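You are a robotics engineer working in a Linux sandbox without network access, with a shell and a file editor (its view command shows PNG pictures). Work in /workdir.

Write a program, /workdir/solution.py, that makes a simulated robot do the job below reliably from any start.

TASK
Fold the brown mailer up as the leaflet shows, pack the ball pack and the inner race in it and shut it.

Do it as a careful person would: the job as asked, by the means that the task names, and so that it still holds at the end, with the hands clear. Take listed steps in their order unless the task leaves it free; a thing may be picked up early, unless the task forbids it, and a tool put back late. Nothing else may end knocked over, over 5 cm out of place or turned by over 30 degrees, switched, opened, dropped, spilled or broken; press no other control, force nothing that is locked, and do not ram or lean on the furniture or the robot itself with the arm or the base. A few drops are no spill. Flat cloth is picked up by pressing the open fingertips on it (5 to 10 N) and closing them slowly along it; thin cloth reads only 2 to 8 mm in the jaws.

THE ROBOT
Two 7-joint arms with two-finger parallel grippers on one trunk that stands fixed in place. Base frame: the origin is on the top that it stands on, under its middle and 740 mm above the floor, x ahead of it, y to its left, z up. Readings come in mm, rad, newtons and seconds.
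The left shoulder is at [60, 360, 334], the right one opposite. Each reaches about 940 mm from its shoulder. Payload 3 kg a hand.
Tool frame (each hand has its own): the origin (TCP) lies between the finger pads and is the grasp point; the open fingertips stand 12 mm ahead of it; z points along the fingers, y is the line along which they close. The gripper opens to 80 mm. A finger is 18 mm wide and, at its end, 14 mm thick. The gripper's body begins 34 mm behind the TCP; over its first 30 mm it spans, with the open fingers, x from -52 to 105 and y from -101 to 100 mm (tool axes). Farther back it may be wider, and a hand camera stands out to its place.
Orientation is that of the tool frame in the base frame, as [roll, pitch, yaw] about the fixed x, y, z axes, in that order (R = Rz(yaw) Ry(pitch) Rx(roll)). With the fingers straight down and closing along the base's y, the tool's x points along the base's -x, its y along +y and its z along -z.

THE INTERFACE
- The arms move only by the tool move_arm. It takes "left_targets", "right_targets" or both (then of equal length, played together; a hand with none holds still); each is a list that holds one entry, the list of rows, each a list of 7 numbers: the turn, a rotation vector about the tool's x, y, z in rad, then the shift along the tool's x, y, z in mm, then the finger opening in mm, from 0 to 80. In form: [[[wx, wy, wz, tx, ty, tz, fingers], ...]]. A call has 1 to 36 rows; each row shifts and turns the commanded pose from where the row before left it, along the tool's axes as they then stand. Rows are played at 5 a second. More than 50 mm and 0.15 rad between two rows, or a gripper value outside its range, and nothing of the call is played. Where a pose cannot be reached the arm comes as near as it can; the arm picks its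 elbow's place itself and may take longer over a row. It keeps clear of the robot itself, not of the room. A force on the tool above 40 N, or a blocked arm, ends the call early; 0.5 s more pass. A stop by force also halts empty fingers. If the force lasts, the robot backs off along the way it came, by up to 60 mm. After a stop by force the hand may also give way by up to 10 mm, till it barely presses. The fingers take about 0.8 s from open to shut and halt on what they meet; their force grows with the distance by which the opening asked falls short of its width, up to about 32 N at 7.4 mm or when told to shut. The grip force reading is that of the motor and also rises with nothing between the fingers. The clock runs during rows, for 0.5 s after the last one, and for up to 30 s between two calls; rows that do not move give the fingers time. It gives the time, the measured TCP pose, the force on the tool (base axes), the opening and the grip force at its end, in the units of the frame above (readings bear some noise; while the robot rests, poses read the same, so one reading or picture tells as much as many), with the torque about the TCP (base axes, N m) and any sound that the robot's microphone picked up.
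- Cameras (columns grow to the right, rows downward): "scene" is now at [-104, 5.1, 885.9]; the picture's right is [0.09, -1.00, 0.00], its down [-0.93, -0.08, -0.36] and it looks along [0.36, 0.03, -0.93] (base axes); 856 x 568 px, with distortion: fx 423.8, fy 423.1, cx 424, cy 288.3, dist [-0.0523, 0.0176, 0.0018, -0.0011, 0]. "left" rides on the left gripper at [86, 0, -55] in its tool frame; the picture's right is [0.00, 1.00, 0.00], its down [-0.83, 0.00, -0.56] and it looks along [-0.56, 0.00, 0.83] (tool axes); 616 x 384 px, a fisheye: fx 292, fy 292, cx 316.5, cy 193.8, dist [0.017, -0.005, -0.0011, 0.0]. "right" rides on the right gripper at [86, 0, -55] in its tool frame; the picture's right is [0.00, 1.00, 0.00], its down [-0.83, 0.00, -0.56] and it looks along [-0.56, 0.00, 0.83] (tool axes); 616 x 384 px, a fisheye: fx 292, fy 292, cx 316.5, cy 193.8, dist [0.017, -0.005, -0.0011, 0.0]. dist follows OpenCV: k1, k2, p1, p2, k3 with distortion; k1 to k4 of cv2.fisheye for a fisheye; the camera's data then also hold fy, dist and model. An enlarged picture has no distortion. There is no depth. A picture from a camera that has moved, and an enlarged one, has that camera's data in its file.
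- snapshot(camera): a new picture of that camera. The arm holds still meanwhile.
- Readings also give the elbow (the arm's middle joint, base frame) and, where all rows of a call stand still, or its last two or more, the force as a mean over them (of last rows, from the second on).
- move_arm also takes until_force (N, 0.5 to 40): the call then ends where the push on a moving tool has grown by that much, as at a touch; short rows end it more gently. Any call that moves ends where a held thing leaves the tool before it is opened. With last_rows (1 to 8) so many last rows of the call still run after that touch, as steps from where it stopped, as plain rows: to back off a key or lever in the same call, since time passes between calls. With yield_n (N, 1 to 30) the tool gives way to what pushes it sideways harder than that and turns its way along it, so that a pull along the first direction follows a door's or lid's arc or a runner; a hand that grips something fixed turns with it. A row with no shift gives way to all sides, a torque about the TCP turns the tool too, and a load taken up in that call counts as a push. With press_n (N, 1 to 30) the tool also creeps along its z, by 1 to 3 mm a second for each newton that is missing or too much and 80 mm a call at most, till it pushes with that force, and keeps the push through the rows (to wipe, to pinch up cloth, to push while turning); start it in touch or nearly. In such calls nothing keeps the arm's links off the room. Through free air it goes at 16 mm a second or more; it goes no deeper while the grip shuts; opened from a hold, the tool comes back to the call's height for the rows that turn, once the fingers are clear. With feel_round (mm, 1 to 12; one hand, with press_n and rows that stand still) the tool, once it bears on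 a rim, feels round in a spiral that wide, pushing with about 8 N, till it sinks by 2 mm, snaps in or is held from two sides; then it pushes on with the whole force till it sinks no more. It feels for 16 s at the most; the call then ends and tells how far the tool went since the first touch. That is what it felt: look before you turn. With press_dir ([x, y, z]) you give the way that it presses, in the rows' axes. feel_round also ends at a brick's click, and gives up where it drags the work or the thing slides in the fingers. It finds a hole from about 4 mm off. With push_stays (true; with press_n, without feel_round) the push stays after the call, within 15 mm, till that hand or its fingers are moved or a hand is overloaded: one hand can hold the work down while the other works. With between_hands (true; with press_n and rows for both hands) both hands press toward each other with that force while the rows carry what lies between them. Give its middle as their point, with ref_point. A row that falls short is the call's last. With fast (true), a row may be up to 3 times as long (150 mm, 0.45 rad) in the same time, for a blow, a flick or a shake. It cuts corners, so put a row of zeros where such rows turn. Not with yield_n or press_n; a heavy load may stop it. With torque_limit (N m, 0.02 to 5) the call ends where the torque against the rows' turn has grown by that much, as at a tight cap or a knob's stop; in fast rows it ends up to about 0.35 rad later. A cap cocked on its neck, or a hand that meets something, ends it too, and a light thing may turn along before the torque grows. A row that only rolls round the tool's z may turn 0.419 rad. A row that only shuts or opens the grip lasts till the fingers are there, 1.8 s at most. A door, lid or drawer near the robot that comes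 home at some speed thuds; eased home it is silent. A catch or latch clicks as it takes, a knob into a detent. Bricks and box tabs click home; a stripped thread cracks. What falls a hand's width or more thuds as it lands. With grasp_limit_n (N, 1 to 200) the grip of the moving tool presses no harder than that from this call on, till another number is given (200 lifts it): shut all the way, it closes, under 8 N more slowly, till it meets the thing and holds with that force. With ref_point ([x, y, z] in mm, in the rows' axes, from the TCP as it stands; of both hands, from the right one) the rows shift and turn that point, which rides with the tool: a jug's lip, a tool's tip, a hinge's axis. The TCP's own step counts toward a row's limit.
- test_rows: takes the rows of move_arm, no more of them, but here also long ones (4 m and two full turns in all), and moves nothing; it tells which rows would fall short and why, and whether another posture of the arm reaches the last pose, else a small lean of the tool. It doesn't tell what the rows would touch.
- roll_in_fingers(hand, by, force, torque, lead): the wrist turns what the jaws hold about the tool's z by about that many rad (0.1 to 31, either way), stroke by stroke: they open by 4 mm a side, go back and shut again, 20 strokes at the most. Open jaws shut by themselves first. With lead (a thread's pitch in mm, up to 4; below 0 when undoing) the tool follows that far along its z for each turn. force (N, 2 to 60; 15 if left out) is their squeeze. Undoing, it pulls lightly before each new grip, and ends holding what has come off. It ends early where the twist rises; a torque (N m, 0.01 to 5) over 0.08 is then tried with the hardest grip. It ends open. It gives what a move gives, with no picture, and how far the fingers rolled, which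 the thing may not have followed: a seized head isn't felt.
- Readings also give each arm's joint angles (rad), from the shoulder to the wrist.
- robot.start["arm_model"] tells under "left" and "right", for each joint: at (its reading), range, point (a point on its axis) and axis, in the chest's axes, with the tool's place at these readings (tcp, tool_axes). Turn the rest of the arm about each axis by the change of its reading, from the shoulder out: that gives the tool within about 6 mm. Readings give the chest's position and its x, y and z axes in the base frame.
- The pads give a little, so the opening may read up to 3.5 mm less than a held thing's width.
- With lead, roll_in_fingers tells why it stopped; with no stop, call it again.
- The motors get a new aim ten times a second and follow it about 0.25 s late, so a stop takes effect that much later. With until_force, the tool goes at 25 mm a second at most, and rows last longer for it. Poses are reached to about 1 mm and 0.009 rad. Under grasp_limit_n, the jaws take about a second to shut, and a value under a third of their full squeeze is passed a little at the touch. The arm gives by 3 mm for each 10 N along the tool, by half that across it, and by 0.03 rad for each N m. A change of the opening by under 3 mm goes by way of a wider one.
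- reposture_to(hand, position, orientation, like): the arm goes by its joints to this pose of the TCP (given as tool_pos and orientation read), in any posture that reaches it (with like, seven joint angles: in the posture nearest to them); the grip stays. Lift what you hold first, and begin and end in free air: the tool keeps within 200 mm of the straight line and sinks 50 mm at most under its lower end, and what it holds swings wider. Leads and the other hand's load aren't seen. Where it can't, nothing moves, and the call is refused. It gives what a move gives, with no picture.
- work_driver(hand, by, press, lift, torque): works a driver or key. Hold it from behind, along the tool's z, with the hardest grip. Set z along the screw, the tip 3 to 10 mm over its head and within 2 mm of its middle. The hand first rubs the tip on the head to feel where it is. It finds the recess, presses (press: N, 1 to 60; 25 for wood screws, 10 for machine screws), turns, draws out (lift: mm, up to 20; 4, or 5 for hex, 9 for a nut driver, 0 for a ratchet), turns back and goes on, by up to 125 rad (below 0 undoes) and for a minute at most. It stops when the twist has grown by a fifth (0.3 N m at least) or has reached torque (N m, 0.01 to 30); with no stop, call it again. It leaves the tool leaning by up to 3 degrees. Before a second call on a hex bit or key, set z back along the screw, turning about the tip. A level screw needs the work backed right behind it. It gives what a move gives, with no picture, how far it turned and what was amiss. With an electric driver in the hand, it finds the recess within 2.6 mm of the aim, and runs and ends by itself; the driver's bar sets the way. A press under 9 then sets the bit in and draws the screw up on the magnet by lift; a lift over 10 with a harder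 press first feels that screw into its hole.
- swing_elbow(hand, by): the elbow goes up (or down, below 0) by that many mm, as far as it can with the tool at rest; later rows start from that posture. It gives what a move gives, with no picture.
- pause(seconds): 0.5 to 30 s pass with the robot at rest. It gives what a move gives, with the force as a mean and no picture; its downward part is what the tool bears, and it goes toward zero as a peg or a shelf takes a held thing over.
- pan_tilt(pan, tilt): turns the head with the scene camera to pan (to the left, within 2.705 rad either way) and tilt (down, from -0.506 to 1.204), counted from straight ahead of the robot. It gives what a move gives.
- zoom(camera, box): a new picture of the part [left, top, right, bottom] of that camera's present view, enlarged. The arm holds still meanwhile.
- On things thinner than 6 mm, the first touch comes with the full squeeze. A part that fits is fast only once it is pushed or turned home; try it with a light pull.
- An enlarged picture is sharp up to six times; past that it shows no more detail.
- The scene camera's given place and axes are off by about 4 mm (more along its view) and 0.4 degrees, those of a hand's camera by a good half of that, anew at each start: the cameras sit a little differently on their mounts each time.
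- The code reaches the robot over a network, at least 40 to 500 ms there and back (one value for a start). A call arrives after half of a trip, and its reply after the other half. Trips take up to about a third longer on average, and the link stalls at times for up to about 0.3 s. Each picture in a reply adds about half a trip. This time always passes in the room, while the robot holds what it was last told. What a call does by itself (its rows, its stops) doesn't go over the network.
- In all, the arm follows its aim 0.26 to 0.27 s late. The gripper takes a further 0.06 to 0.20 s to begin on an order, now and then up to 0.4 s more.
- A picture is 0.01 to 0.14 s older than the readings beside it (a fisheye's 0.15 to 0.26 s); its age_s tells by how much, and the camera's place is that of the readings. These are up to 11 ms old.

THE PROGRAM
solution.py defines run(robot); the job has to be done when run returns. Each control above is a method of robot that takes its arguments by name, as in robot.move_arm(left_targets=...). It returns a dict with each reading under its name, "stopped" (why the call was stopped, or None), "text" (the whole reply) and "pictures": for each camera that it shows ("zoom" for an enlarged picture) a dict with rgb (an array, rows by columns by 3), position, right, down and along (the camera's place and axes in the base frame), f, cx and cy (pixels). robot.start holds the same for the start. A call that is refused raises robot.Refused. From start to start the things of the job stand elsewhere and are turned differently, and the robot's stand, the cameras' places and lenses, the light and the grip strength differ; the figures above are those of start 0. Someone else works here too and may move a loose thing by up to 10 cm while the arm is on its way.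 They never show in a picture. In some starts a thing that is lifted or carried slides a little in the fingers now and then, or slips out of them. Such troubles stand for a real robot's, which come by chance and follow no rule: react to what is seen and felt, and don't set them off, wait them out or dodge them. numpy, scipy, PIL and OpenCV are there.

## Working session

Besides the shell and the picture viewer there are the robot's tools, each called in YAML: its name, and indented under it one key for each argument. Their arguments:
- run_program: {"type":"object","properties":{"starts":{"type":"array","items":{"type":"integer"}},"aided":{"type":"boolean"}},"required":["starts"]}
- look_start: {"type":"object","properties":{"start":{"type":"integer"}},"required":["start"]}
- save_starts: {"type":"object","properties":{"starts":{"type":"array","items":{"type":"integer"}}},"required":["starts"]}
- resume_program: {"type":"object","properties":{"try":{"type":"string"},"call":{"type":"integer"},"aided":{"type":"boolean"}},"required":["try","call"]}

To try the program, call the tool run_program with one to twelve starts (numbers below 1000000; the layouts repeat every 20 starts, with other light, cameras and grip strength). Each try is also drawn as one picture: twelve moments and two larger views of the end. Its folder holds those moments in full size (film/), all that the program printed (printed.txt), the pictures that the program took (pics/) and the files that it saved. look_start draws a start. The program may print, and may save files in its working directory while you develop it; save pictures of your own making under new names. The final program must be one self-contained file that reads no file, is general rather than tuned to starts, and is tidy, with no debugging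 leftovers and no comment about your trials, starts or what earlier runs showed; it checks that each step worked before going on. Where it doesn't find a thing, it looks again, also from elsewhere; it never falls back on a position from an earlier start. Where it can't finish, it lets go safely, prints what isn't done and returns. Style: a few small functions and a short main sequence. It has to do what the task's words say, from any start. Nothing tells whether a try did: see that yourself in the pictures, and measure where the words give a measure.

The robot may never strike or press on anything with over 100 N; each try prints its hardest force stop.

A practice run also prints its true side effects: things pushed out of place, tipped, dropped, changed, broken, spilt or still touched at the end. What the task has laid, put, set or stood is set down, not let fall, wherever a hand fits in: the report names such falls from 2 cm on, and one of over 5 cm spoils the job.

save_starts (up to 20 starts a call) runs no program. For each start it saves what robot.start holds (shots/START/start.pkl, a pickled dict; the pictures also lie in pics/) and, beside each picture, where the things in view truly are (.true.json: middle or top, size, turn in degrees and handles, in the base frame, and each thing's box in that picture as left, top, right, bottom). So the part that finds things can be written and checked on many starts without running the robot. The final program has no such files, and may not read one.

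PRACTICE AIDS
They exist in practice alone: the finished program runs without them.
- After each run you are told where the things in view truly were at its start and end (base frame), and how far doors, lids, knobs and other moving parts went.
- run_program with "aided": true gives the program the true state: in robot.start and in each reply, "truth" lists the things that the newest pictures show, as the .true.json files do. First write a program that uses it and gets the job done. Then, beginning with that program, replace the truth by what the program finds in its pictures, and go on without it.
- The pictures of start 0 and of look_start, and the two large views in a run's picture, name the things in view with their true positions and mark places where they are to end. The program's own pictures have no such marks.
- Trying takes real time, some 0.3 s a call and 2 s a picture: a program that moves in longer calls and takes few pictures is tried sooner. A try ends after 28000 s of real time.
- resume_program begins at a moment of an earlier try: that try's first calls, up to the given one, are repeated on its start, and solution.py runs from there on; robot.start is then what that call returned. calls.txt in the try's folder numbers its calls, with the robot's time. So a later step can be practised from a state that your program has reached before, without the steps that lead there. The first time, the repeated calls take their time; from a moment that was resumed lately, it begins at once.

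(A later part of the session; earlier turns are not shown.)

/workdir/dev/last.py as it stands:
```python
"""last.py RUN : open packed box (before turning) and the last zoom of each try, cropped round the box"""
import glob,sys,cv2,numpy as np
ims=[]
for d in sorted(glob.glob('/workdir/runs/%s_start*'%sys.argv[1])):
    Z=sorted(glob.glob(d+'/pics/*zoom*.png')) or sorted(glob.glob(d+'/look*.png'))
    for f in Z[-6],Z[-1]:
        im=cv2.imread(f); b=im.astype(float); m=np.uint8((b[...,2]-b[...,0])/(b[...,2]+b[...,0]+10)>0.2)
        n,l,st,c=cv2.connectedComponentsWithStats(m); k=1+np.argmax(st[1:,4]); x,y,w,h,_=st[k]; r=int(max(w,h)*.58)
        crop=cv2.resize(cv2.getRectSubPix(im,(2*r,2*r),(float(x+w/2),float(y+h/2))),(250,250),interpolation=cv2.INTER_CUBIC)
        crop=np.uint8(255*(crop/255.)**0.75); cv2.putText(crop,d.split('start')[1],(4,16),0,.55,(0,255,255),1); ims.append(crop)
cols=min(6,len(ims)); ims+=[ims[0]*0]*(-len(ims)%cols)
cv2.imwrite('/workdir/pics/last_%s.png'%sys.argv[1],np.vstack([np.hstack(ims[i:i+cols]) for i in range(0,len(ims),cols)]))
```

run_program:
  starts: [132,133,134,135,136,137,138,139,144,145,150,159]

```text
start 132: the program ran to its end; ended at 766 s after 368 calls; force stops 0; side effects: none; picture: runs/065_start132/film.png
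truly, at the start (base frame, mm): brown mailer middle [259.0, 32.0, 2.0], turned 110.0 degrees; ball pack middle [259.0, 460.0, 10.0], turned 168.0 degrees; brown mailer inside top [255.0, 30.0, 3.0], turned 110.0 degrees; inner race middle [346.0, -238.0, 10.0], turned -148.0 degrees; brown mailer left front ear middle [380.0, -47.0, 2.0], turned to -0.0 degrees (shut 90.0, open 0.0); brown mailer left inner wall middle [325.0, -154.0, 2.0], turned to 0.0 degrees (shut 90.0, open 0.0); brown mailer left wall top middle [313.0, -121.0, 2.0], turned to 0.0 degrees (shut 90.0, open 0.0); brown mailer left outer wall middle [301.0, -87.0, 2.0], turned to -0.0 degrees (shut 90.0, open 0.0); brown mailer front wall middle [342.0, 61.0, 2.0], turned to 0.0 degrees (shut 90.0, open 0.0); brown mailer left back ear middle [214.0, -106.0, 2.0], turned to 0.0 degrees (shut 90.0, open 0.0); brown mailer right front ear middle [303.0, 169.0, 2.0], turned to -0.0 degrees (shut 90.0, open 0.0)
truly, at the end (base frame, mm): brown mailer middle [307.0, 27.0, 2.0], turned 24.0 degrees; ball pack middle [288.0, 2.0, 13.0], turned -66.0 degrees; brown mailer inside top [305.0, 31.0, 3.0], turned 24.0 degrees; inner race middle [339.0, 24.0, 13.0], turned -47.0 degrees
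truly, parts that move: brown mailer left front ear turns from 90 (shut) to 0 (open) degrees: -0 at the start, -0 to 158.1 on the way, 89.5 at the end; brown mailer left inner wall turns from 90 (shut) to 0 (open) degrees: 0 at the start, 0 to 110.1 on the way, 98.1 at the end; brown mailer left wall top turns from 90 (shut) to 0 (open) degrees: 0 at the start, -0.1 to 98 on the way, 81.2 at the end; brown mailer left outer wall turns from 90 (shut) to 0 (open) degrees: -0 at the start, -0 to 90.4 on the way, 89.6 at the end; brown mailer front wall turns from 90 (shut) to 0 (open) degrees: 0 at the start, 0 to 109.3 on the way, 89.2 at the end; brown mailer left back ear turns from 90 (shut) to 0 (open) degrees: 0 at the start, -71.5 to 156.8 on the way, 89.5 at the end; brown mailer right front ear turns from 90 (shut) to 0 (open) degrees: -0 at the start, -0 to 157 on the way, 89.5 at the end; brown mailer left lid wing turns from 90 (shut) to 0 (open) degrees: 0 at the start, -1 to 169.7 on the way, 89.7 at the end
The mailer is folded, packed and shut.

start 133: the program ran to its end; ended at 916 s after 380 calls; force stops 0; side effects: none; picture: runs/065_start133/film.png
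truly, at the start (base frame, mm): brown mailer middle [273.0, 32.0, 2.0], turned 60.0 degrees; ball pack middle [209.0, 303.0, 10.0], turned 99.0 degrees; brown mailer inside top [269.0, 34.0, 3.0], turned 60.0 degrees; inner race middle [228.0, -326.0, 10.0], turned -150.0 degrees; brown mailer right inner wall middle [370.0, 203.0, 2.0], turned to 0.0 degrees (shut 90.0, open 0.0); brown mailer right wall top middle [353.0, 173.0, 2.0], turned to 0.0 degrees (shut 90.0, open 0.0); brown mailer right front ear middle [406.0, 89.0, 2.0], turned to -0.0 degrees (shut 90.0, open 0.0); brown mailer front wall middle [350.0, -12.0, 2.0], turned to 0.0 degrees (shut 90.0, open 0.0); brown mailer right outer wall middle [335.0, 142.0, 2.0], turned to -0.0 degrees (shut 90.0, open 0.0); brown mailer left front ear middle [292.0, -111.0, 2.0], turned to -0.0 degrees (shut 90.0, open 0.0)
truly, at the end (base frame, mm): brown mailer middle [313.0, 29.0, 2.0], turned 25.0 degrees; ball pack middle [293.0, 2.0, 13.0], turned -155.0 degrees; brown mailer inside top [312.0, 33.0, 3.0], turned 25.0 degrees
truly, parts that move: brown mailer right inner wall turns from 90 (shut) to 0 (open) degrees: 0 at the start, 0 to 109.4 on the way, 98.1 at the end; brown mailer right wall top turns from 90 (shut) to 0 (open) degrees: 0 at the start, -0.6 to 99 on the way, 81.2 at the end; brown mailer right front ear turns from 90 (shut) to 0 (open) degrees: -0 at the start, -0 to 155.6 on the way, 89.5 at the end; brown mailer front wall turns from 90 (shut) to 0 (open) degrees: 0 at the start, 0 to 107.6 on the way, 89.2 at the end; brown mailer right outer wall turns from 90 (shut) to 0 (open) degrees: -0 at the start, -0.3 to 90.4 on the way, 89.6 at the end; brown mailer left front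 ear turns from 90 (shut) to 0 (open) degrees: -0 at the start, -0 to 154.8 on the way, 89.5 at the end; brown mailer left wall top turns from 90 (shut) to 0 (open) degrees: 0 at the start, -0.1 to 98.1 on the way, 84.4 at the end; brown mailer left outer wall turns from 90 (shut) to 0 (open) degrees: -0 at the start, -0.4 to 90.4 on the way, 89.6 at the end
pack the ball pack: what a hand held has slipped out
The mailer is folded, packed and shut.

start 134: the program ran to its end; ended at 732 s after 336 calls; force stops 0; side effects: none; picture: runs/065_start134/film.png
truly, at the start (base frame, mm): brown mailer middle [283.0, 30.0, 2.0], turned 103.0 degrees; ball pack middle [303.0, 345.0, 10.0], turned -136.0 degrees; brown mailer inside top [279.0, 30.0, 3.0], turned 103.0 degrees; inner race middle [331.0, -247.0, 10.0], turned -95.0 degrees; brown mailer right front ear middle [342.0, 162.0, 2.0], turned to -0.0 degrees (shut 90.0, open 0.0); brown mailer front wall middle [369.0, 51.0, 2.0], turned to 0.0 degrees (shut 90.0, open 0.0); brown mailer right inner wall middle [238.0, 222.0, 2.0], turned to 0.0 degrees (shut 90.0, open 0.0); brown mailer right wall top middle [246.0, 188.0, 2.0], turned to 0.0 degrees (shut 90.0, open 0.0); brown mailer left front ear middle [394.0, -61.0, 2.0], turned to -0.0 degrees (shut 90.0, open 0.0); brown mailer right outer wall middle [254.0, 153.0, 2.0], turned to -0.0 degrees (shut 90.0, open 0.0); brown mailer left inner wall middle [328.0, -161.0, 2.0], turned to 0.0 degrees (shut 90.0, open 0.0); brown mailer left wall top middle [320.0, -127.0, 2.0], turned to 0.0 degrees (shut 90.0, open 0.0); brown mailer left outer wall middle [311.0, -92.0, 2.0], turned to -0.0 degrees (shut 90.0, open 0.0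); brown mailer right back ear middle [171.0, 122.0, 2.0], turned to 0.0 degrees (shut 90.0, open 0.0)
truly, at the end (base frame, mm): brown mailer middle [307.0, 28.0, 2.0], turned 25.0 degrees; ball pack middle [285.0, 9.0, 13.0], turned 15.0 degrees; brown mailer inside top [306.0, 31.0, 3.0], turned 25.0 degrees; inner race middle [338.0, 23.0, 13.0], turned 11.0 degrees
truly, parts that move: brown mailer right front ear turns from 90 (shut) to 0 (open) degrees: -0 at the start, -0 to 158 on the way, 89.5 at the end; brown mailer front wall turns from 90 (shut) to 0 (open) degrees: 0 at the start, 0 to 108.6 on the way, 89.2 at the end; brown mailer right inner wall turns from 90 (shut) to 0 (open) degrees: 0 at the start, 0 to 109.9 on the way, 91.5 at the end; brown mailer right wall top turns from 90 (shut) to 0 (open) degrees: 0 at the start, -0.5 to 98.1 on the way, 87.9 at the end; brown mailer left front ear turns from 90 (shut) to 0 (open) degrees: -0 at the start, -0 to 157.4 on the way, 89.5 at the end; brown mailer right outer wall turns from 90 (shut) to 0 (open) degrees: -0 at the start, -0.3 to 90.4 on the way, 89.6 at the end; brown mailer left inner wall turns from 90 (shut) to 0 (open) degrees: 0 at the start, 0 to 108.4 on the way, 97.3 at the end; brown mailer left wall top turns from 90 (shut) to 0 (open) degrees: 0 at the start, 0 to 97.7 on the way, 82.1 at the end
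The mailer is folded, packed and shut.

start 135: the program ran to its end; ended at 783 s after 341 calls; force stops 1, the hardest at 40 N; side effects: none; picture: runs/065_start135/film.png
truly, at the start (base frame, mm): brown mailer middle [248.0, 32.0, 2.0], turned 101.0 degrees; ball pack middle [333.0, 278.0, 10.0], turned -158.0 degrees; brown mailer inside top [244.0, 31.0, 3.0], turned 101.0 degrees; inner race middle [329.0, -415.0, 10.0], turned -174.0 degrees; brown mailer left front ear middle [357.0, -64.0, 2.0], turned to -0.0 degrees (shut 90.0, open 0.0); brown mailer left inner wall middle [287.0, -162.0, 2.0], turned to 0.0 degrees (shut 90.0, open 0.0); brown mailer left wall top middle [280.0, -127.0, 2.0], turned to 0.0 degrees (shut 90.0, open 0.0); brown mailer right front ear middle [311.0, 162.0, 2.0], turned to -0.0 degrees (shut 90.0, open 0.0); brown mailer left outer wall middle [273.0, -92.0, 2.0], turned to -0.0 degrees (shut 90.0, open 0.0); brown mailer front wall middle [335.0, 49.0, 2.0], turned to 0.0 degrees (shut 90.0, open 0.0)
truly, at the end (base frame, mm): brown mailer middle [308.0, 26.0, 2.0], turned 27.0 degrees; ball pack middle [289.0, 5.0, 13.0], turned -63.0 degrees; brown mailer inside top [306.0, 29.0, 3.0], turned 27.0 degrees
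truly, parts that move: brown mailer left front ear turns from 90 (shut) to 0 (open) degrees: -0 at the start, -0 to 156 on the way, 89.5 at the end; brown mailer left inner wall turns from 90 (shut) to 0 (open) degrees: 0 at the start, 0 to 107.9 on the way, 99.9 at the end; brown mailer left wall top turns from 90 (shut) to 0 (open) degrees: 0 at the start, -0.1 to 98.1 on the way, 79.4 at the end; brown mailer right front ear turns from 90 (shut) to 0 (open) degrees: -0 at the start, -0 to 158.3 on the way, 89.5 at the end; brown mailer left outer wall turns from 90 (shut) to 0 (open) degrees: -0 at the start, -0.3 to 90.4 on the way, 89.7 at the end; brown mailer front wall turns from 90 (shut) to 0 (open) degrees: 0 at the start, 0 to 107.7 on the way, 89.2 at the end; brown mailer left back ear turns from 90 (shut) to 0 (open) degrees: 0 at the start, -69.3 to 155.8 on the way, 89.5 at the end; brown mailer left lid wing turns from 90 (shut) to 0 (open) degrees: 0 at the start, 0 to 170.6 on the way, 94.4 at the end
The mailer is folded, packed and shut.

start 136: the program ran to its end; ended at 816 s after 365 calls; force stops 0; side effects: none; picture: runs/065_start136/film.png
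truly, at the start (base frame, mm): brown mailer middle [255.0, -12.0, 2.0], turned 109.0 degrees; ball pack middle [312.0, 333.0, 10.0], turned -178.0 degrees; brown mailer inside top [251.0, -14.0, 3.0], turned 109.0 degrees; inner race middle [190.0, -293.0, 10.0], turned -161.0 degrees; brown mailer left front ear middle [376.0, -92.0, 2.0], turned to -0.0 degrees (shut 90.0, open 0.0); brown mailer left inner wall middle [321.0, -198.0, 2.0], turned to 0.0 degrees (shut 90.0, open 0.0); brown mailer right front ear middle [300.0, 125.0, 2.0], turned to -0.0 degrees (shut 90.0, open 0.0); brown mailer left wall top middle [309.0, -165.0, 2.0], turned to 0.0 degrees (shut 90.0, open 0.0); brown mailer front wall middle [339.0, 17.0, 2.0], turned to 0.0 degrees (shut 90.0, open 0.0)
truly, at the end (base frame, mm): brown mailer middle [304.0, 28.0, 2.0], turned 25.0 degrees; ball pack middle [283.0, 5.0, 13.0], turned -62.0 degrees; brown mailer inside top [302.0, 31.0, 3.0], turned 25.0 degrees
truly, parts that move: brown mailer left front ear turns from 90 (shut) to 0 (open) degrees: -0 at the start, -0 to 158.9 on the way, 89.5 at the end; brown mailer left inner wall turns from 90 (shut) to 0 (open) degrees: 0 at the start, 0 to 109.8 on the way, 96.7 at the end; brown mailer right front ear turns from 90 (shut) to 0 (open) degrees: -0 at the start, -0 to 164 on the way, 89.5 at the end; brown mailer left wall top turns from 90 (shut) to 0 (open) degrees: 0 at the start, 0 to 97.8 on the way, 82.6 at the end; brown mailer front wall turns from 90 (shut) to 0 (open) degrees: 0 at the start, 0 to 107.6 on the way, 89.2 at the end; brown mailer left outer wall turns from 90 (shut) to 0 (open) degrees: -0 at the start, -0.1 to 90.4 on the way, 89.6 at the end; brown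 mailer left back ear turns from 90 (shut) to 0 (open) degrees: 0 at the start, -66.9 to 152.6 on the way, 89.5 at the end; brown mailer left lid wing turns from 90 (shut) to 0 (open) degrees: 0 at the start, 0 to 169.5 on the way, 93.6 at the end
move the inner race aside: what a hand held has slipped out
pack the inner race: what a hand held has slipped out
The mailer is folded, packed and shut.

start 137: the program ran to its end; ended at 906 s after 360 calls; force stops 0; side effects: none; picture: runs/065_start137/film.png
truly, at the start (base frame, mm): brown mailer middle [219.0, 48.0, 2.0], turned 101.0 degrees; ball pack middle [262.0, 327.0, 10.0], turned 59.0 degrees; brown mailer inside top [216.0, 47.0, 3.0], turned 101.0 degrees; inner race middle [288.0, -286.0, 10.0], turned 51.0 degrees; brown mailer left front ear middle [328.0, -48.0, 2.0], turned to -0.0 degrees (shut 90.0, open 0.0); brown mailer left inner wall middle [257.0, -146.0, 2.0], turned to 0.0 degrees (shut 90.0, open 0.0); brown mailer left wall top middle [251.0, -111.0, 2.0], turned to 0.0 degrees (shut 90.0, open 0.0); brown mailer left outer wall middle [244.0, -76.0, 2.0], turned to -0.0 degrees (shut 90.0, open 0.0); brown mailer front wall middle [307.0, 65.0, 2.0], turned to 0.0 degrees (shut 90.0, open 0.0); brown mailer left back ear middle [156.0, -82.0, 2.0], turned to 0.0 degrees (shut 90.0, open 0.0); brown mailer right front ear middle [283.0, 177.0, 2.0], turned to -0.0 degrees (shut 90.0, open 0.0)
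truly, at the end (base frame, mm): brown mailer middle [306.0, 29.0, 2.0], turned 25.0 degrees; ball pack middle [288.0, 3.0, 13.0], turned -155.0 degrees; brown mailer inside top [305.0, 33.0, 3.0], turned 25.0 degrees; inner race middle [338.0, 28.0, 13.0], turned 148.0 degrees
truly, parts that move: brown mailer left front ear turns from 90 (shut) to 0 (open) degrees: -0 at the start, -0 to 155.7 on the way, 89.5 at the end; brown mailer left inner wall turns from 90 (shut) to 0 (open) degrees: 0 at the start, 0 to 108.9 on the way, 95.5 at the end; brown mailer left wall top turns from 90 (shut) to 0 (open) degrees: 0 at the start, -0.1 to 98 on the way, 83.8 at the end; brown mailer left outer wall turns from 90 (shut) to 0 (open) degrees: -0 at the start, -0 to 90.4 on the way, 89.6 at the end; brown mailer front wall turns from 90 (shut) to 0 (open) degrees: 0 at the start, 0 to 109.4 on the way, 89.2 at the end; brown mailer left back ear turns from 90 (shut) to 0 (open) degrees: 0 at the start, -71.9 to 154.6 on the way, 89.5 at the end; brown mailer right front ear turns from 90 (shut) to 0 (open) degrees: -0 at the start, -0 to 156.7 on the way, 89.5 at the end; brown mailer left lid wing turns from 90 (shut) to 0 (open) degrees: 0 at the start, -0.5 to 170.6 on the way, 91.5 at the end
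The mailer is folded, packed and shut.

start 138: the program ran to its end; ended at 773 s after 342 calls; force stops 0; side effects: none; picture: runs/065_start138/film.png
truly, at the start (base frame, mm): brown mailer middle [253.0, -37.0, 2.0], turned 63.0 degrees; ball pack middle [246.0, 388.0, 10.0], turned -157.0 degrees; brown mailer inside top [250.0, -35.0, 3.0], turned 63.0 degrees; inner race middle [314.0, -338.0, 10.0], turned -6.0 degrees; brown mailer front wall middle [332.0, -77.0, 2.0], turned to 0.0 degrees (shut 90.0, open 0.0); brown mailer left front ear middle [279.0, -179.0, 2.0], turned to -0.0 degrees (shut 90.0, open 0.0); brown mailer right front ear middle [384.0, 26.0, 2.0], turned to -0.0 degrees (shut 90.0, open 0.0); brown mailer right inner wall middle [343.0, 139.0, 2.0], turned to 0.0 degrees (shut 90.0, open 0.0); brown mailer right wall top middle [327.0, 108.0, 2.0], turned to 0.0 degrees (shut 90.0, open 0.0); brown mailer left outer wall middle [196.0, -149.0, 2.0], turned to -0.0 degrees (shut 90.0, open 0.0); brown mailer right outer wall middle [311.0, 76.0, 2.0], turned to -0.0 degrees (shut 90.0, open 0.0); brown mailer left wall top middle [180.0, -181.0, 2.0], turned to 0.0 degrees (shut 90.0, open 0.0)
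truly, at the end (base frame, mm): brown mailer middle [309.0, 21.0, 2.0], turned 24.0 degrees; ball pack middle [290.0, -2.0, 13.0], turned 24.0 degrees; brown mailer inside top [307.0, 25.0, 3.0], turned 24.0 degrees
truly, parts that move: brown mailer front wall turns from 90 (shut) to 0 (open) degrees: 0 at the start, 0 to 108.1 on the way, 89.2 at the end; brown mailer left front ear turns from 90 (shut) to 0 (open) degrees: -0 at the start, -0 to 161.3 on the way, 89.5 at the end; brown mailer right front ear turns from 90 (shut) to 0 (open) degrees: -0 at the start, -0 to 159.1 on the way, 89.5 at the end; brown mailer right inner wall turns from 90 (shut) to 0 (open) degrees: 0 at the start, 0 to 112 on the way, 96.2 at the end; brown mailer right wall top turns from 90 (shut) to 0 (open) degrees: 0 at the start, -0.5 to 98.2 on the way, 83.1 at the end; brown mailer left outer wall turns from 90 (shut) to 0 (open) degrees: -0 at the start, -0 to 90.4 on the way, 89.7 at the end; brown mailer right outer wall turns from 90 (shut) to 0 (open) degrees: -0 at the start, -0.4 to 90.4 on the way, 89.6 at the end; brown mailer left wall top turns from 90 (shut) to 0 (open) degrees: 0 at the start, -0.2 to 98.1 on the way, 80.3 at the end
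The mailer is folded, packed and shut.

start 139: the program ran to its end; ended at 718 s after 338 calls; force stops 1, the hardest at 40 N; side effects: none; picture: runs/065_start139/film.png
truly, at the start (base frame, mm): brown mailer middle [217.0, 11.0, 2.0], turned 114.0 degrees; ball pack middle [342.0, 243.0, 10.0], turned 98.0 degrees; brown mailer inside top [213.0, 9.0, 3.0], turned 114.0 degrees; inner race middle [302.0, -336.0, 10.0], turned 26.0 degrees; brown mailer front wall middle [298.0, 47.0, 2.0], turned to 0.0 degrees (shut 90.0, open 0.0); brown mailer right front ear middle [249.0, 152.0, 2.0], turned to -0.0 degrees (shut 90.0, open 0.0); brown mailer left front ear middle [344.0, -58.0, 2.0], turned to -0.0 degrees (shut 90.0, open 0.0); brown mailer left inner wall middle [298.0, -169.0, 2.0], turned to 0.0 degrees (shut 90.0, open 0.0); brown mailer left wall top middle [284.0, -137.0, 2.0], turned to 0.0 degrees (shut 90.0, open 0.0); brown mailer right outer wall middle [165.0, 125.0, 2.0], turned to -0.0 degrees (shut 90.0, open 0.0)
truly, at the end (base frame, mm): brown mailer middle [308.0, 29.0, 2.0], turned 25.0 degrees; ball pack middle [289.0, 7.0, 13.0], turned -156.0 degrees; brown mailer inside top [307.0, 33.0, 3.0], turned 25.0 degrees; inner race middle [339.0, 30.0, 13.0], turned 134.0 degrees
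truly, parts that move: brown mailer front wall turns from 90 (shut) to 0 (open) degrees: 0 at the start, 0 to 107.7 on the way, 89.2 at the end; brown mailer right front ear turns from 90 (shut) to 0 (open) degrees: -0 at the start, -0 to 159.2 on the way, 89.5 at the end; brown mailer left front ear turns from 90 (shut) to 0 (open) degrees: -0 at the start, -0 to 155.1 on the way, 89.5 at the end; brown mailer left inner wall turns from 90 (shut) to 0 (open) degrees: 0 at the start, 0 to 110.3 on the way, 96.8 at the end; brown mailer left wall top turns from 90 (shut) to 0 (open) degrees: 0 at the start, 0 to 97.8 on the way, 82.5 at the end; brown mailer right outer wall turns from 90 (shut) to 0 (open) degrees: -0 at the start, -0.4 to 90.4 on the way, 89.6 at the end; brown mailer left outer wall turns from 90 (shut) to 0 (open) degrees: -0 at the start, -0.5 to 90.4 on the way, 89.6 at the end; brown mailer left back ear turns from 90 (shut) to 0 (open) degrees: 0 at the start, -66.9 to 152.6 on the way, 89.5 at the end
The mailer is folded, packed and shut.

start 144: the program ran to its end; ended at 773 s after 363 calls; force stops 0; side effects: none; picture: runs/065_start144/film.png
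truly, at the start (base frame, mm): brown mailer middle [226.0, -12.0, 2.0], turned 105.0 degrees; ball pack middle [299.0, 316.0, 10.0], turned -109.0 degrees; brown mailer inside top [222.0, -13.0, 3.0], turned 105.0 degrees; inner race middle [210.0, -295.0, 10.0], turned 20.0 degrees; brown mailer right front ear middle [280.0, 122.0, 2.0], turned to -0.0 degrees (shut 90.0, open 0.0); brown mailer front wall middle [311.0, 12.0, 2.0], turned to 0.0 degrees (shut 90.0, open 0.0)
truly, at the end (base frame, mm): brown mailer middle [280.0, 25.0, 2.0], turned 25.0 degrees; ball pack middle [260.0, 3.0, 13.0], turned 25.0 degrees; brown mailer inside top [278.0, 28.0, 3.0], turned 25.0 degrees; inner race middle [310.0, 27.0, 13.0], turned 130.0 degrees
truly, parts that move: brown mailer right front ear turns from 90 (shut) to 0 (open) degrees: -0 at the start, -0 to 159 on the way, 89.5 at the end; brown mailer front wall turns from 90 (shut) to 0 (open) degrees: 0 at the start, 0 to 108.1 on the way, 89.2 at the end; brown mailer left inner wall turns from 90 (shut) to 0 (open) degrees: 0 at the start, 0 to 109.9 on the way, 98.6 at the end; brown mailer left wall top turns from 90 (shut) to 0 (open) degrees: 0 at the start, 0 to 98 on the way, 80.6 at the end; brown mailer left front ear turns from 90 (shut) to 0 (open) degrees: -0 at the start, -0 to 158.8 on the way, 89.5 at the end; brown mailer left outer wall turns from 90 (shut) to 0 (open) degrees: -0 at the start, -0.5 to 90.4 on the way, 89.6 at the end; brown mailer left back ear turns from 90 (shut) to 0 (open) degrees: 0 at the start, -71.8 to 155.9 on the way, 89.5 at the end; brown mailer back wall turns from 90 (shut) to 0 (open) degrees: -0 at the start, -0.5 to 160.9 on the way, 90.9 at the end
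The mailer is folded, packed and shut.

start 145: the program ran to its end; ended at 746 s after 346 calls; force stops 0; side effects: none; picture: runs/065_start145/film.png
truly, at the start (base frame, mm): brown mailer middle [198.0, -24.0, 2.0], turned 118.0 degrees; ball pack middle [225.0, 319.0, 10.0], turned 93.0 degrees; brown mailer inside top [195.0, -26.0, 3.0], turned 118.0 degrees; inner race middle [224.0, -289.0, 10.0], turned 145.0 degrees; brown mailer right front ear middle [221.0, 119.0, 2.0], turned to -0.0 degrees (shut 90.0, open 0.0); brown mailer front wall middle [276.0, 18.0, 2.0], turned to 0.0 degrees (shut 90.0, open 0.0)
truly, at the end (base frame, mm): brown mailer middle [280.0, 28.0, 2.0], turned 27.0 degrees; ball pack middle [258.0, 9.0, 13.0], turned -153.0 degrees; brown mailer inside top [278.0, 31.0, 3.0], turned 27.0 degrees
truly, parts that move: brown mailer right front ear turns from 90 (shut) to 0 (open) degrees: -0 at the start, -0 to 156 on the way, 89.5 at the end; brown mailer front wall turns from 90 (shut) to 0 (open) degrees: 0 at the start, 0 to 107.8 on the way, 89.2 at the end; brown mailer left inner wall turns from 90 (shut) to 0 (open) degrees: 0 at the start, 0 to 109.2 on the way, 97.2 at the end; brown mailer left wall top turns from 90 (shut) to 0 (open) degrees: 0 at the start, 0 to 98.3 on the way, 82.1 at the end; brown mailer left outer wall turns from 90 (shut) to 0 (open) degrees: -0 at the start, -0.1 to 90.4 on the way, 89.6 at the end; brown mailer left front ear turns from 90 (shut) to 0 (open) degrees: -0 at the start, -0 to 160 on the way, 89.5 at the end; brown mailer left back ear turns from 90 (shut) to 0 (open) degrees: 0 at the start, -68.6 to 159.9 on the way, 89.5 at the end;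 brown mailer left lid wing turns from 90 (shut) to 0 (open) degrees: 0 at the start, 0 to 167.1 on the way, 89.1 at the end
The mailer is folded, packed and shut.

start 150: the program ran to its end; ended at 868 s after 364 calls; force stops 0; side effects: none; picture: runs/065_start150/film.png
truly, at the start (base frame, mm): brown mailer middle [232.0, 9.0, 2.0], turned 88.0 degrees; ball pack middle [139.0, 246.0, 10.0], turned -54.0 degrees; brown mailer inside top [228.0, 9.0, 3.0], turned 88.0 degrees; inner race middle [69.0, -221.0, 10.0], turned -97.0 degrees; brown mailer left front ear middle [316.0, -108.0, 2.0], turned to -0.0 degrees (shut 90.0, open 0.0); brown mailer right front ear middle [323.0, 122.0, 2.0], turned to -0.0 degrees (shut 90.0, open 0.0); brown mailer left inner wall middle [226.0, -188.0, 2.0], turned to 0.0 degrees (shut 90.0, open 0.0); brown mailer front wall middle [320.0, 7.0, 2.0], turned to 0.0 degrees (shut 90.0, open 0.0); brown mailer left wall top middle [227.0, -153.0, 2.0], turned to 0.0 degrees (shut 90.0, open 0.0); brown mailer left outer wall middle [228.0, -117.0, 2.0], turned to -0.0 degrees (shut 90.0, open 0.0); brown mailer right inner wall middle [237.0, 206.0, 2.0], turned to 0.0 degrees (shut 90.0, open 0.0); brown mailer right wall top middle [236.0, 171.0, 2.0], turned to 0.0 degrees (shut 90.0, open 0.0); brown mailer right outer wall middle [235.0, 135.0, 2.0], turned to -0.0 degrees (shut 90.0, open 0.0)
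truly, at the end (base frame, mm): brown mailer middle [306.0, 22.0, 2.0], turned 25.0 degrees; ball pack middle [289.0, -3.0, 13.0], turned 114.0 degrees; brown mailer inside top [304.0, 26.0, 3.0], turned 25.0 degrees; inner race middle [339.0, 21.0, 13.0], turned -38.0 degrees
truly, parts that move: brown mailer left front ear turns from 90 (shut) to 0 (open) degrees: -0 at the start, -0 to 159.2 on the way, 89.5 at the end; brown mailer right front ear turns from 90 (shut) to 0 (open) degrees: -0 at the start, -0 to 151.1 on the way, 89.5 at the end; brown mailer left inner wall turns from 90 (shut) to 0 (open) degrees: 0 at the start, 0 to 97.8 on the way, 95.9 at the end; brown mailer front wall turns from 90 (shut) to 0 (open) degrees: 0 at the start, 0 to 109.7 on the way, 89.2 at the end; brown mailer left wall top turns from 90 (shut) to 0 (open) degrees: 0 at the start, -0.2 to 98.2 on the way, 83.4 at the end; brown mailer left outer wall turns from 90 (shut) to 0 (open) degrees: -0 at the start, -0 to 90.4 on the way, 89.6 at the end; brown mailer right inner wall turns from 90 (shut) to 0 (open) degrees: 0 at the start, 0 to 111 on the way, 96.6 at the end; brown mailer right wall top turns from 90 (shut) to 0 (open) degrees: 0 at the start, -0.5 to 98.1 on the way, 82.7 at the end
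The mailer is folded, packed and shut.

start 159: the program ran to its end; ended at 829 s after 363 calls; force stops 0; side effects: none; picture: runs/065_start159/film.png
truly, at the start (base frame, mm): brown mailer middle [217.0, 11.0, 2.0], turned 114.0 degrees; ball pack middle [342.0, 243.0, 10.0], turned 98.0 degrees; brown mailer inside top [213.0, 9.0, 3.0], turned 114.0 degrees; inner race middle [302.0, -336.0, 10.0], turned 26.0 degrees; brown mailer left inner wall middle [298.0, -169.0, 2.0], turned to 0.0 degrees (shut 90.0, open 0.0); brown mailer left front ear middle [344.0, -58.0, 2.0], turned to -0.0 degrees (shut 90.0, open 0.0); brown mailer left wall top middle [284.0, -137.0, 2.0], turned to 0.0 degrees (shut 90.0, open 0.0); brown mailer left outer wall middle [269.0, -104.0, 2.0], turned to -0.0 degrees (shut 90.0, open 0.0)
truly, at the end (base frame, mm): brown mailer middle [306.0, 28.0, 2.0], turned 26.0 degrees; ball pack middle [289.0, -2.0, 13.0], turned -153.0 degrees; brown mailer inside top [304.0, 32.0, 3.0], turned 26.0 degrees; inner race middle [338.0, 25.0, 13.0], turned 134.0 degrees
truly, parts that move: brown mailer left inner wall turns from 90 (shut) to 0 (open) degrees: 0 at the start, 0 to 97.2 on the way, 95.3 at the end; brown mailer left front ear turns from 90 (shut) to 0 (open) degrees: -0 at the start, -0 to 157.1 on the way, 89.5 at the end; brown mailer left wall top turns from 90 (shut) to 0 (open) degrees: 0 at the start, -0.1 to 98 on the way, 84.1 at the end; brown mailer left outer wall turns from 90 (shut) to 0 (open) degrees: -0 at the start, -0 to 90.4 on the way, 89.6 at the end; brown mailer left back ear turns from 90 (shut) to 0 (open) degrees: 0 at the start, -72.4 to 154.2 on the way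, 89.5 at the end; brown mailer front wall turns from 90 (shut) to 0 (open) degrees: 0 at the start, 0 to 109.4 on the way, 89.2 at the end; brown mailer left lid wing turns from 90 (shut) to 0 (open) degrees: 0 at the start, 0 to 167.6 on the way, 94.5 at the end; brown mailer back wall turns from 90 (shut) to 0 (open) degrees: -0 at the start, -0.1 to 160.6 on the way, 91.2 at the end
pack the inner race: what a hand held has slipped out
The mailer is folded, packed and shut.
```

```bash
cd /workdir/dev; python last.py 065; ls ../runs/065_start135; head -c 900 ../runs/065_start135/calls.txt; echo; for r in 064_start121 064_start125 064_start128 065_start135 065_start139; do echo == $r; grep -n -i -E "limit|force" ../runs/$r/calls.txt | cut -c1-220 | head -8; done
```

```text
calls.txt
film
film.png
pics
printed.txt
solution.py
1 2.2 s reposture_to
2 4.0 s reposture_to
3 5.4 s pan_tilt
4 5.6 s snapshot
5 5.8 s zoom
6 6.3 s zoom
7 8.4 s reposture_to
8 9.5 s pause
9 9.7 s snapshot
10 12.3 s reposture_to
11 13.5 s pause
12 13.7 s snapshot
13 17.5 s reposture_to
14 18.7 s pause
15 18.9 s snapshot
16 22.5 s reposture_to
17 23.0 s zoom
18 23.6 s zoom
19 24.1 s test_rows
20 26.7 s reposture_to
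21 28.2 s move_arm
22 29.4 s pause
23 29.6 s snapshot
24 31.5 s move_arm
25 32.7 s pause
26 32.9 s snapshot
27 34.0 s move_arm
28 35.7 s move_arm
29 37.8 s move_arm
30 39.7 s move_arm
31 41.2 s move_arm
32 43.1 s move_arm
33 45.8 s move_arm
34 48.0 s reposture_to
35 48.2 s zoom
36 48.6 s zoom
37 52.0 s reposture_to
38 54.1 s move_arm
39 60.0 s move_arm
40 62.1 s move_arm
41 64.3 s reposture_to
42 64.5 s zoom
43 68.2 s reposture_to
44 70.3 s move_arm
45 73.8 s move_arm
46 75.9 s move_arm
47 79.0 s reposture_to
48 79.2 s zoom
49 8
== 064_start121
== 064_start125
== 064_start128
== 065_start135
== 065_start139
```

View /workdir/pics/last_065.png

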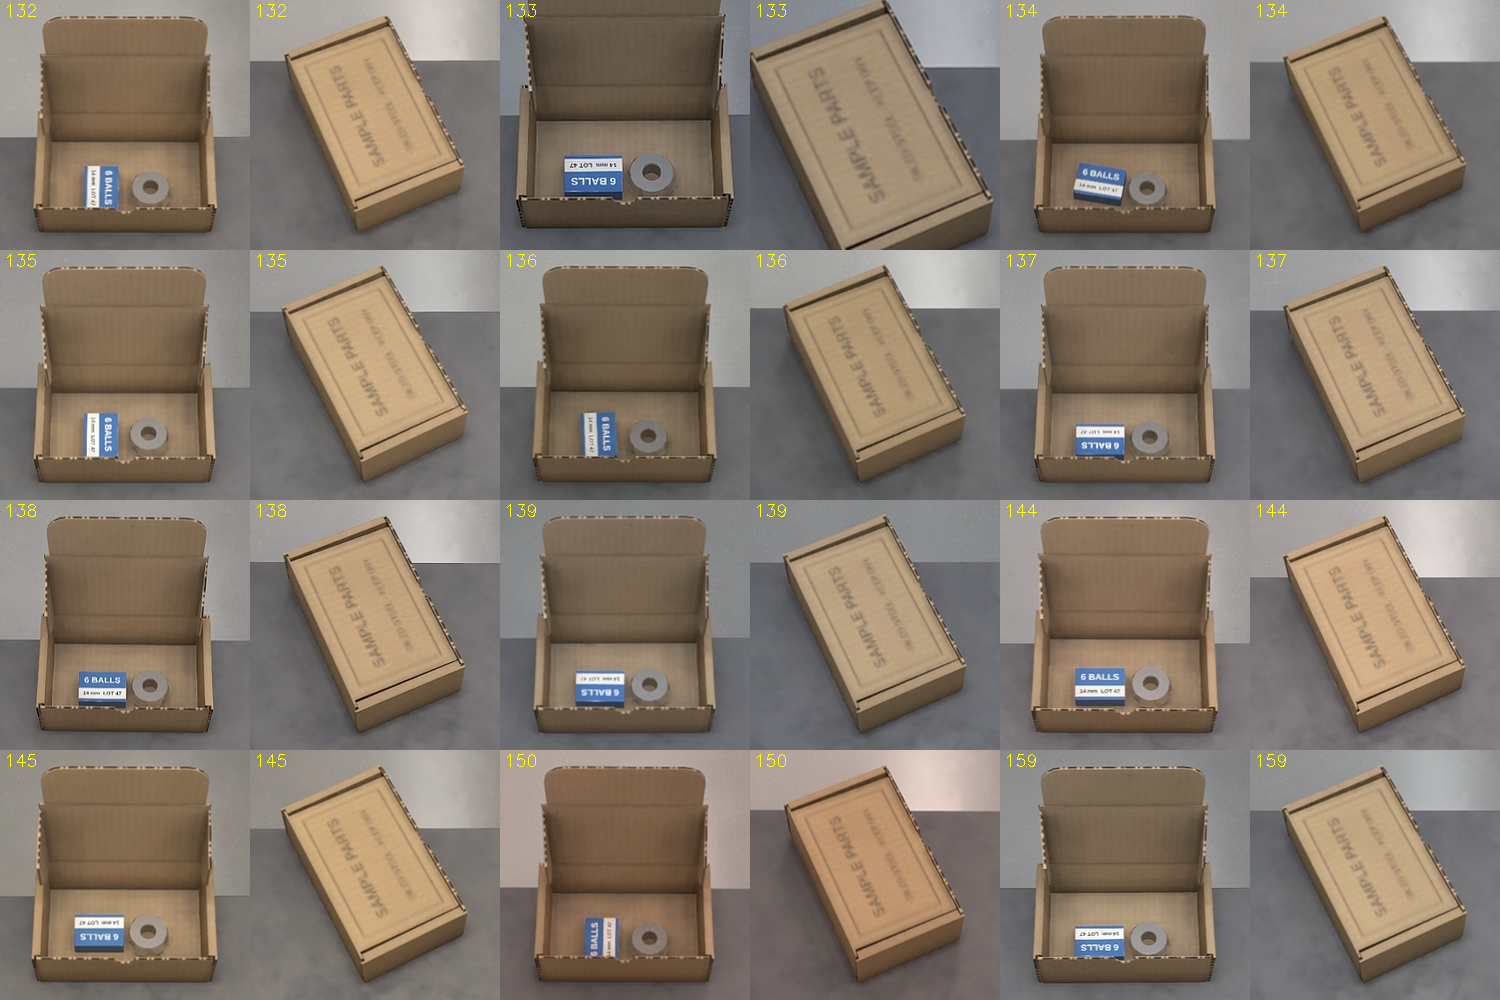

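```bash
cd /workdir; cmp solution.py runs/064_start120/solution.py && cmp solution.py runs/065_start159/solution.py && echo "identical to the tested file"; grep -n -E "open\(|truth|pickle|imread|imwrite|sleep|spy" solution.py || echo "no file access or debugging leftovers"; grep -n "print(" solution.py; cat runs/06[45]_start*/printed.txt | sort | uniq -c
```

```text
identical to the tested file
no file access or debugging leftovers
1056:        print(f"{NAME[hand]} hand: {trouble}")
1159:            print(f"{what}: {trouble}")
1169:            print("Not done:", "; ".join(what for what, *_ in STEPS[done:]))
1171:    print("The mailer is folded, packed and shut.")
     24 The mailer is folded, packed and shut.
      1 move the inner race aside: what a hand held has slipped out
      1 pack the ball pack: the ball pack is not under the hand
      3 pack the ball pack: what a hand held has slipped out
      2 pack the inner race: what a hand held has slipped out
```

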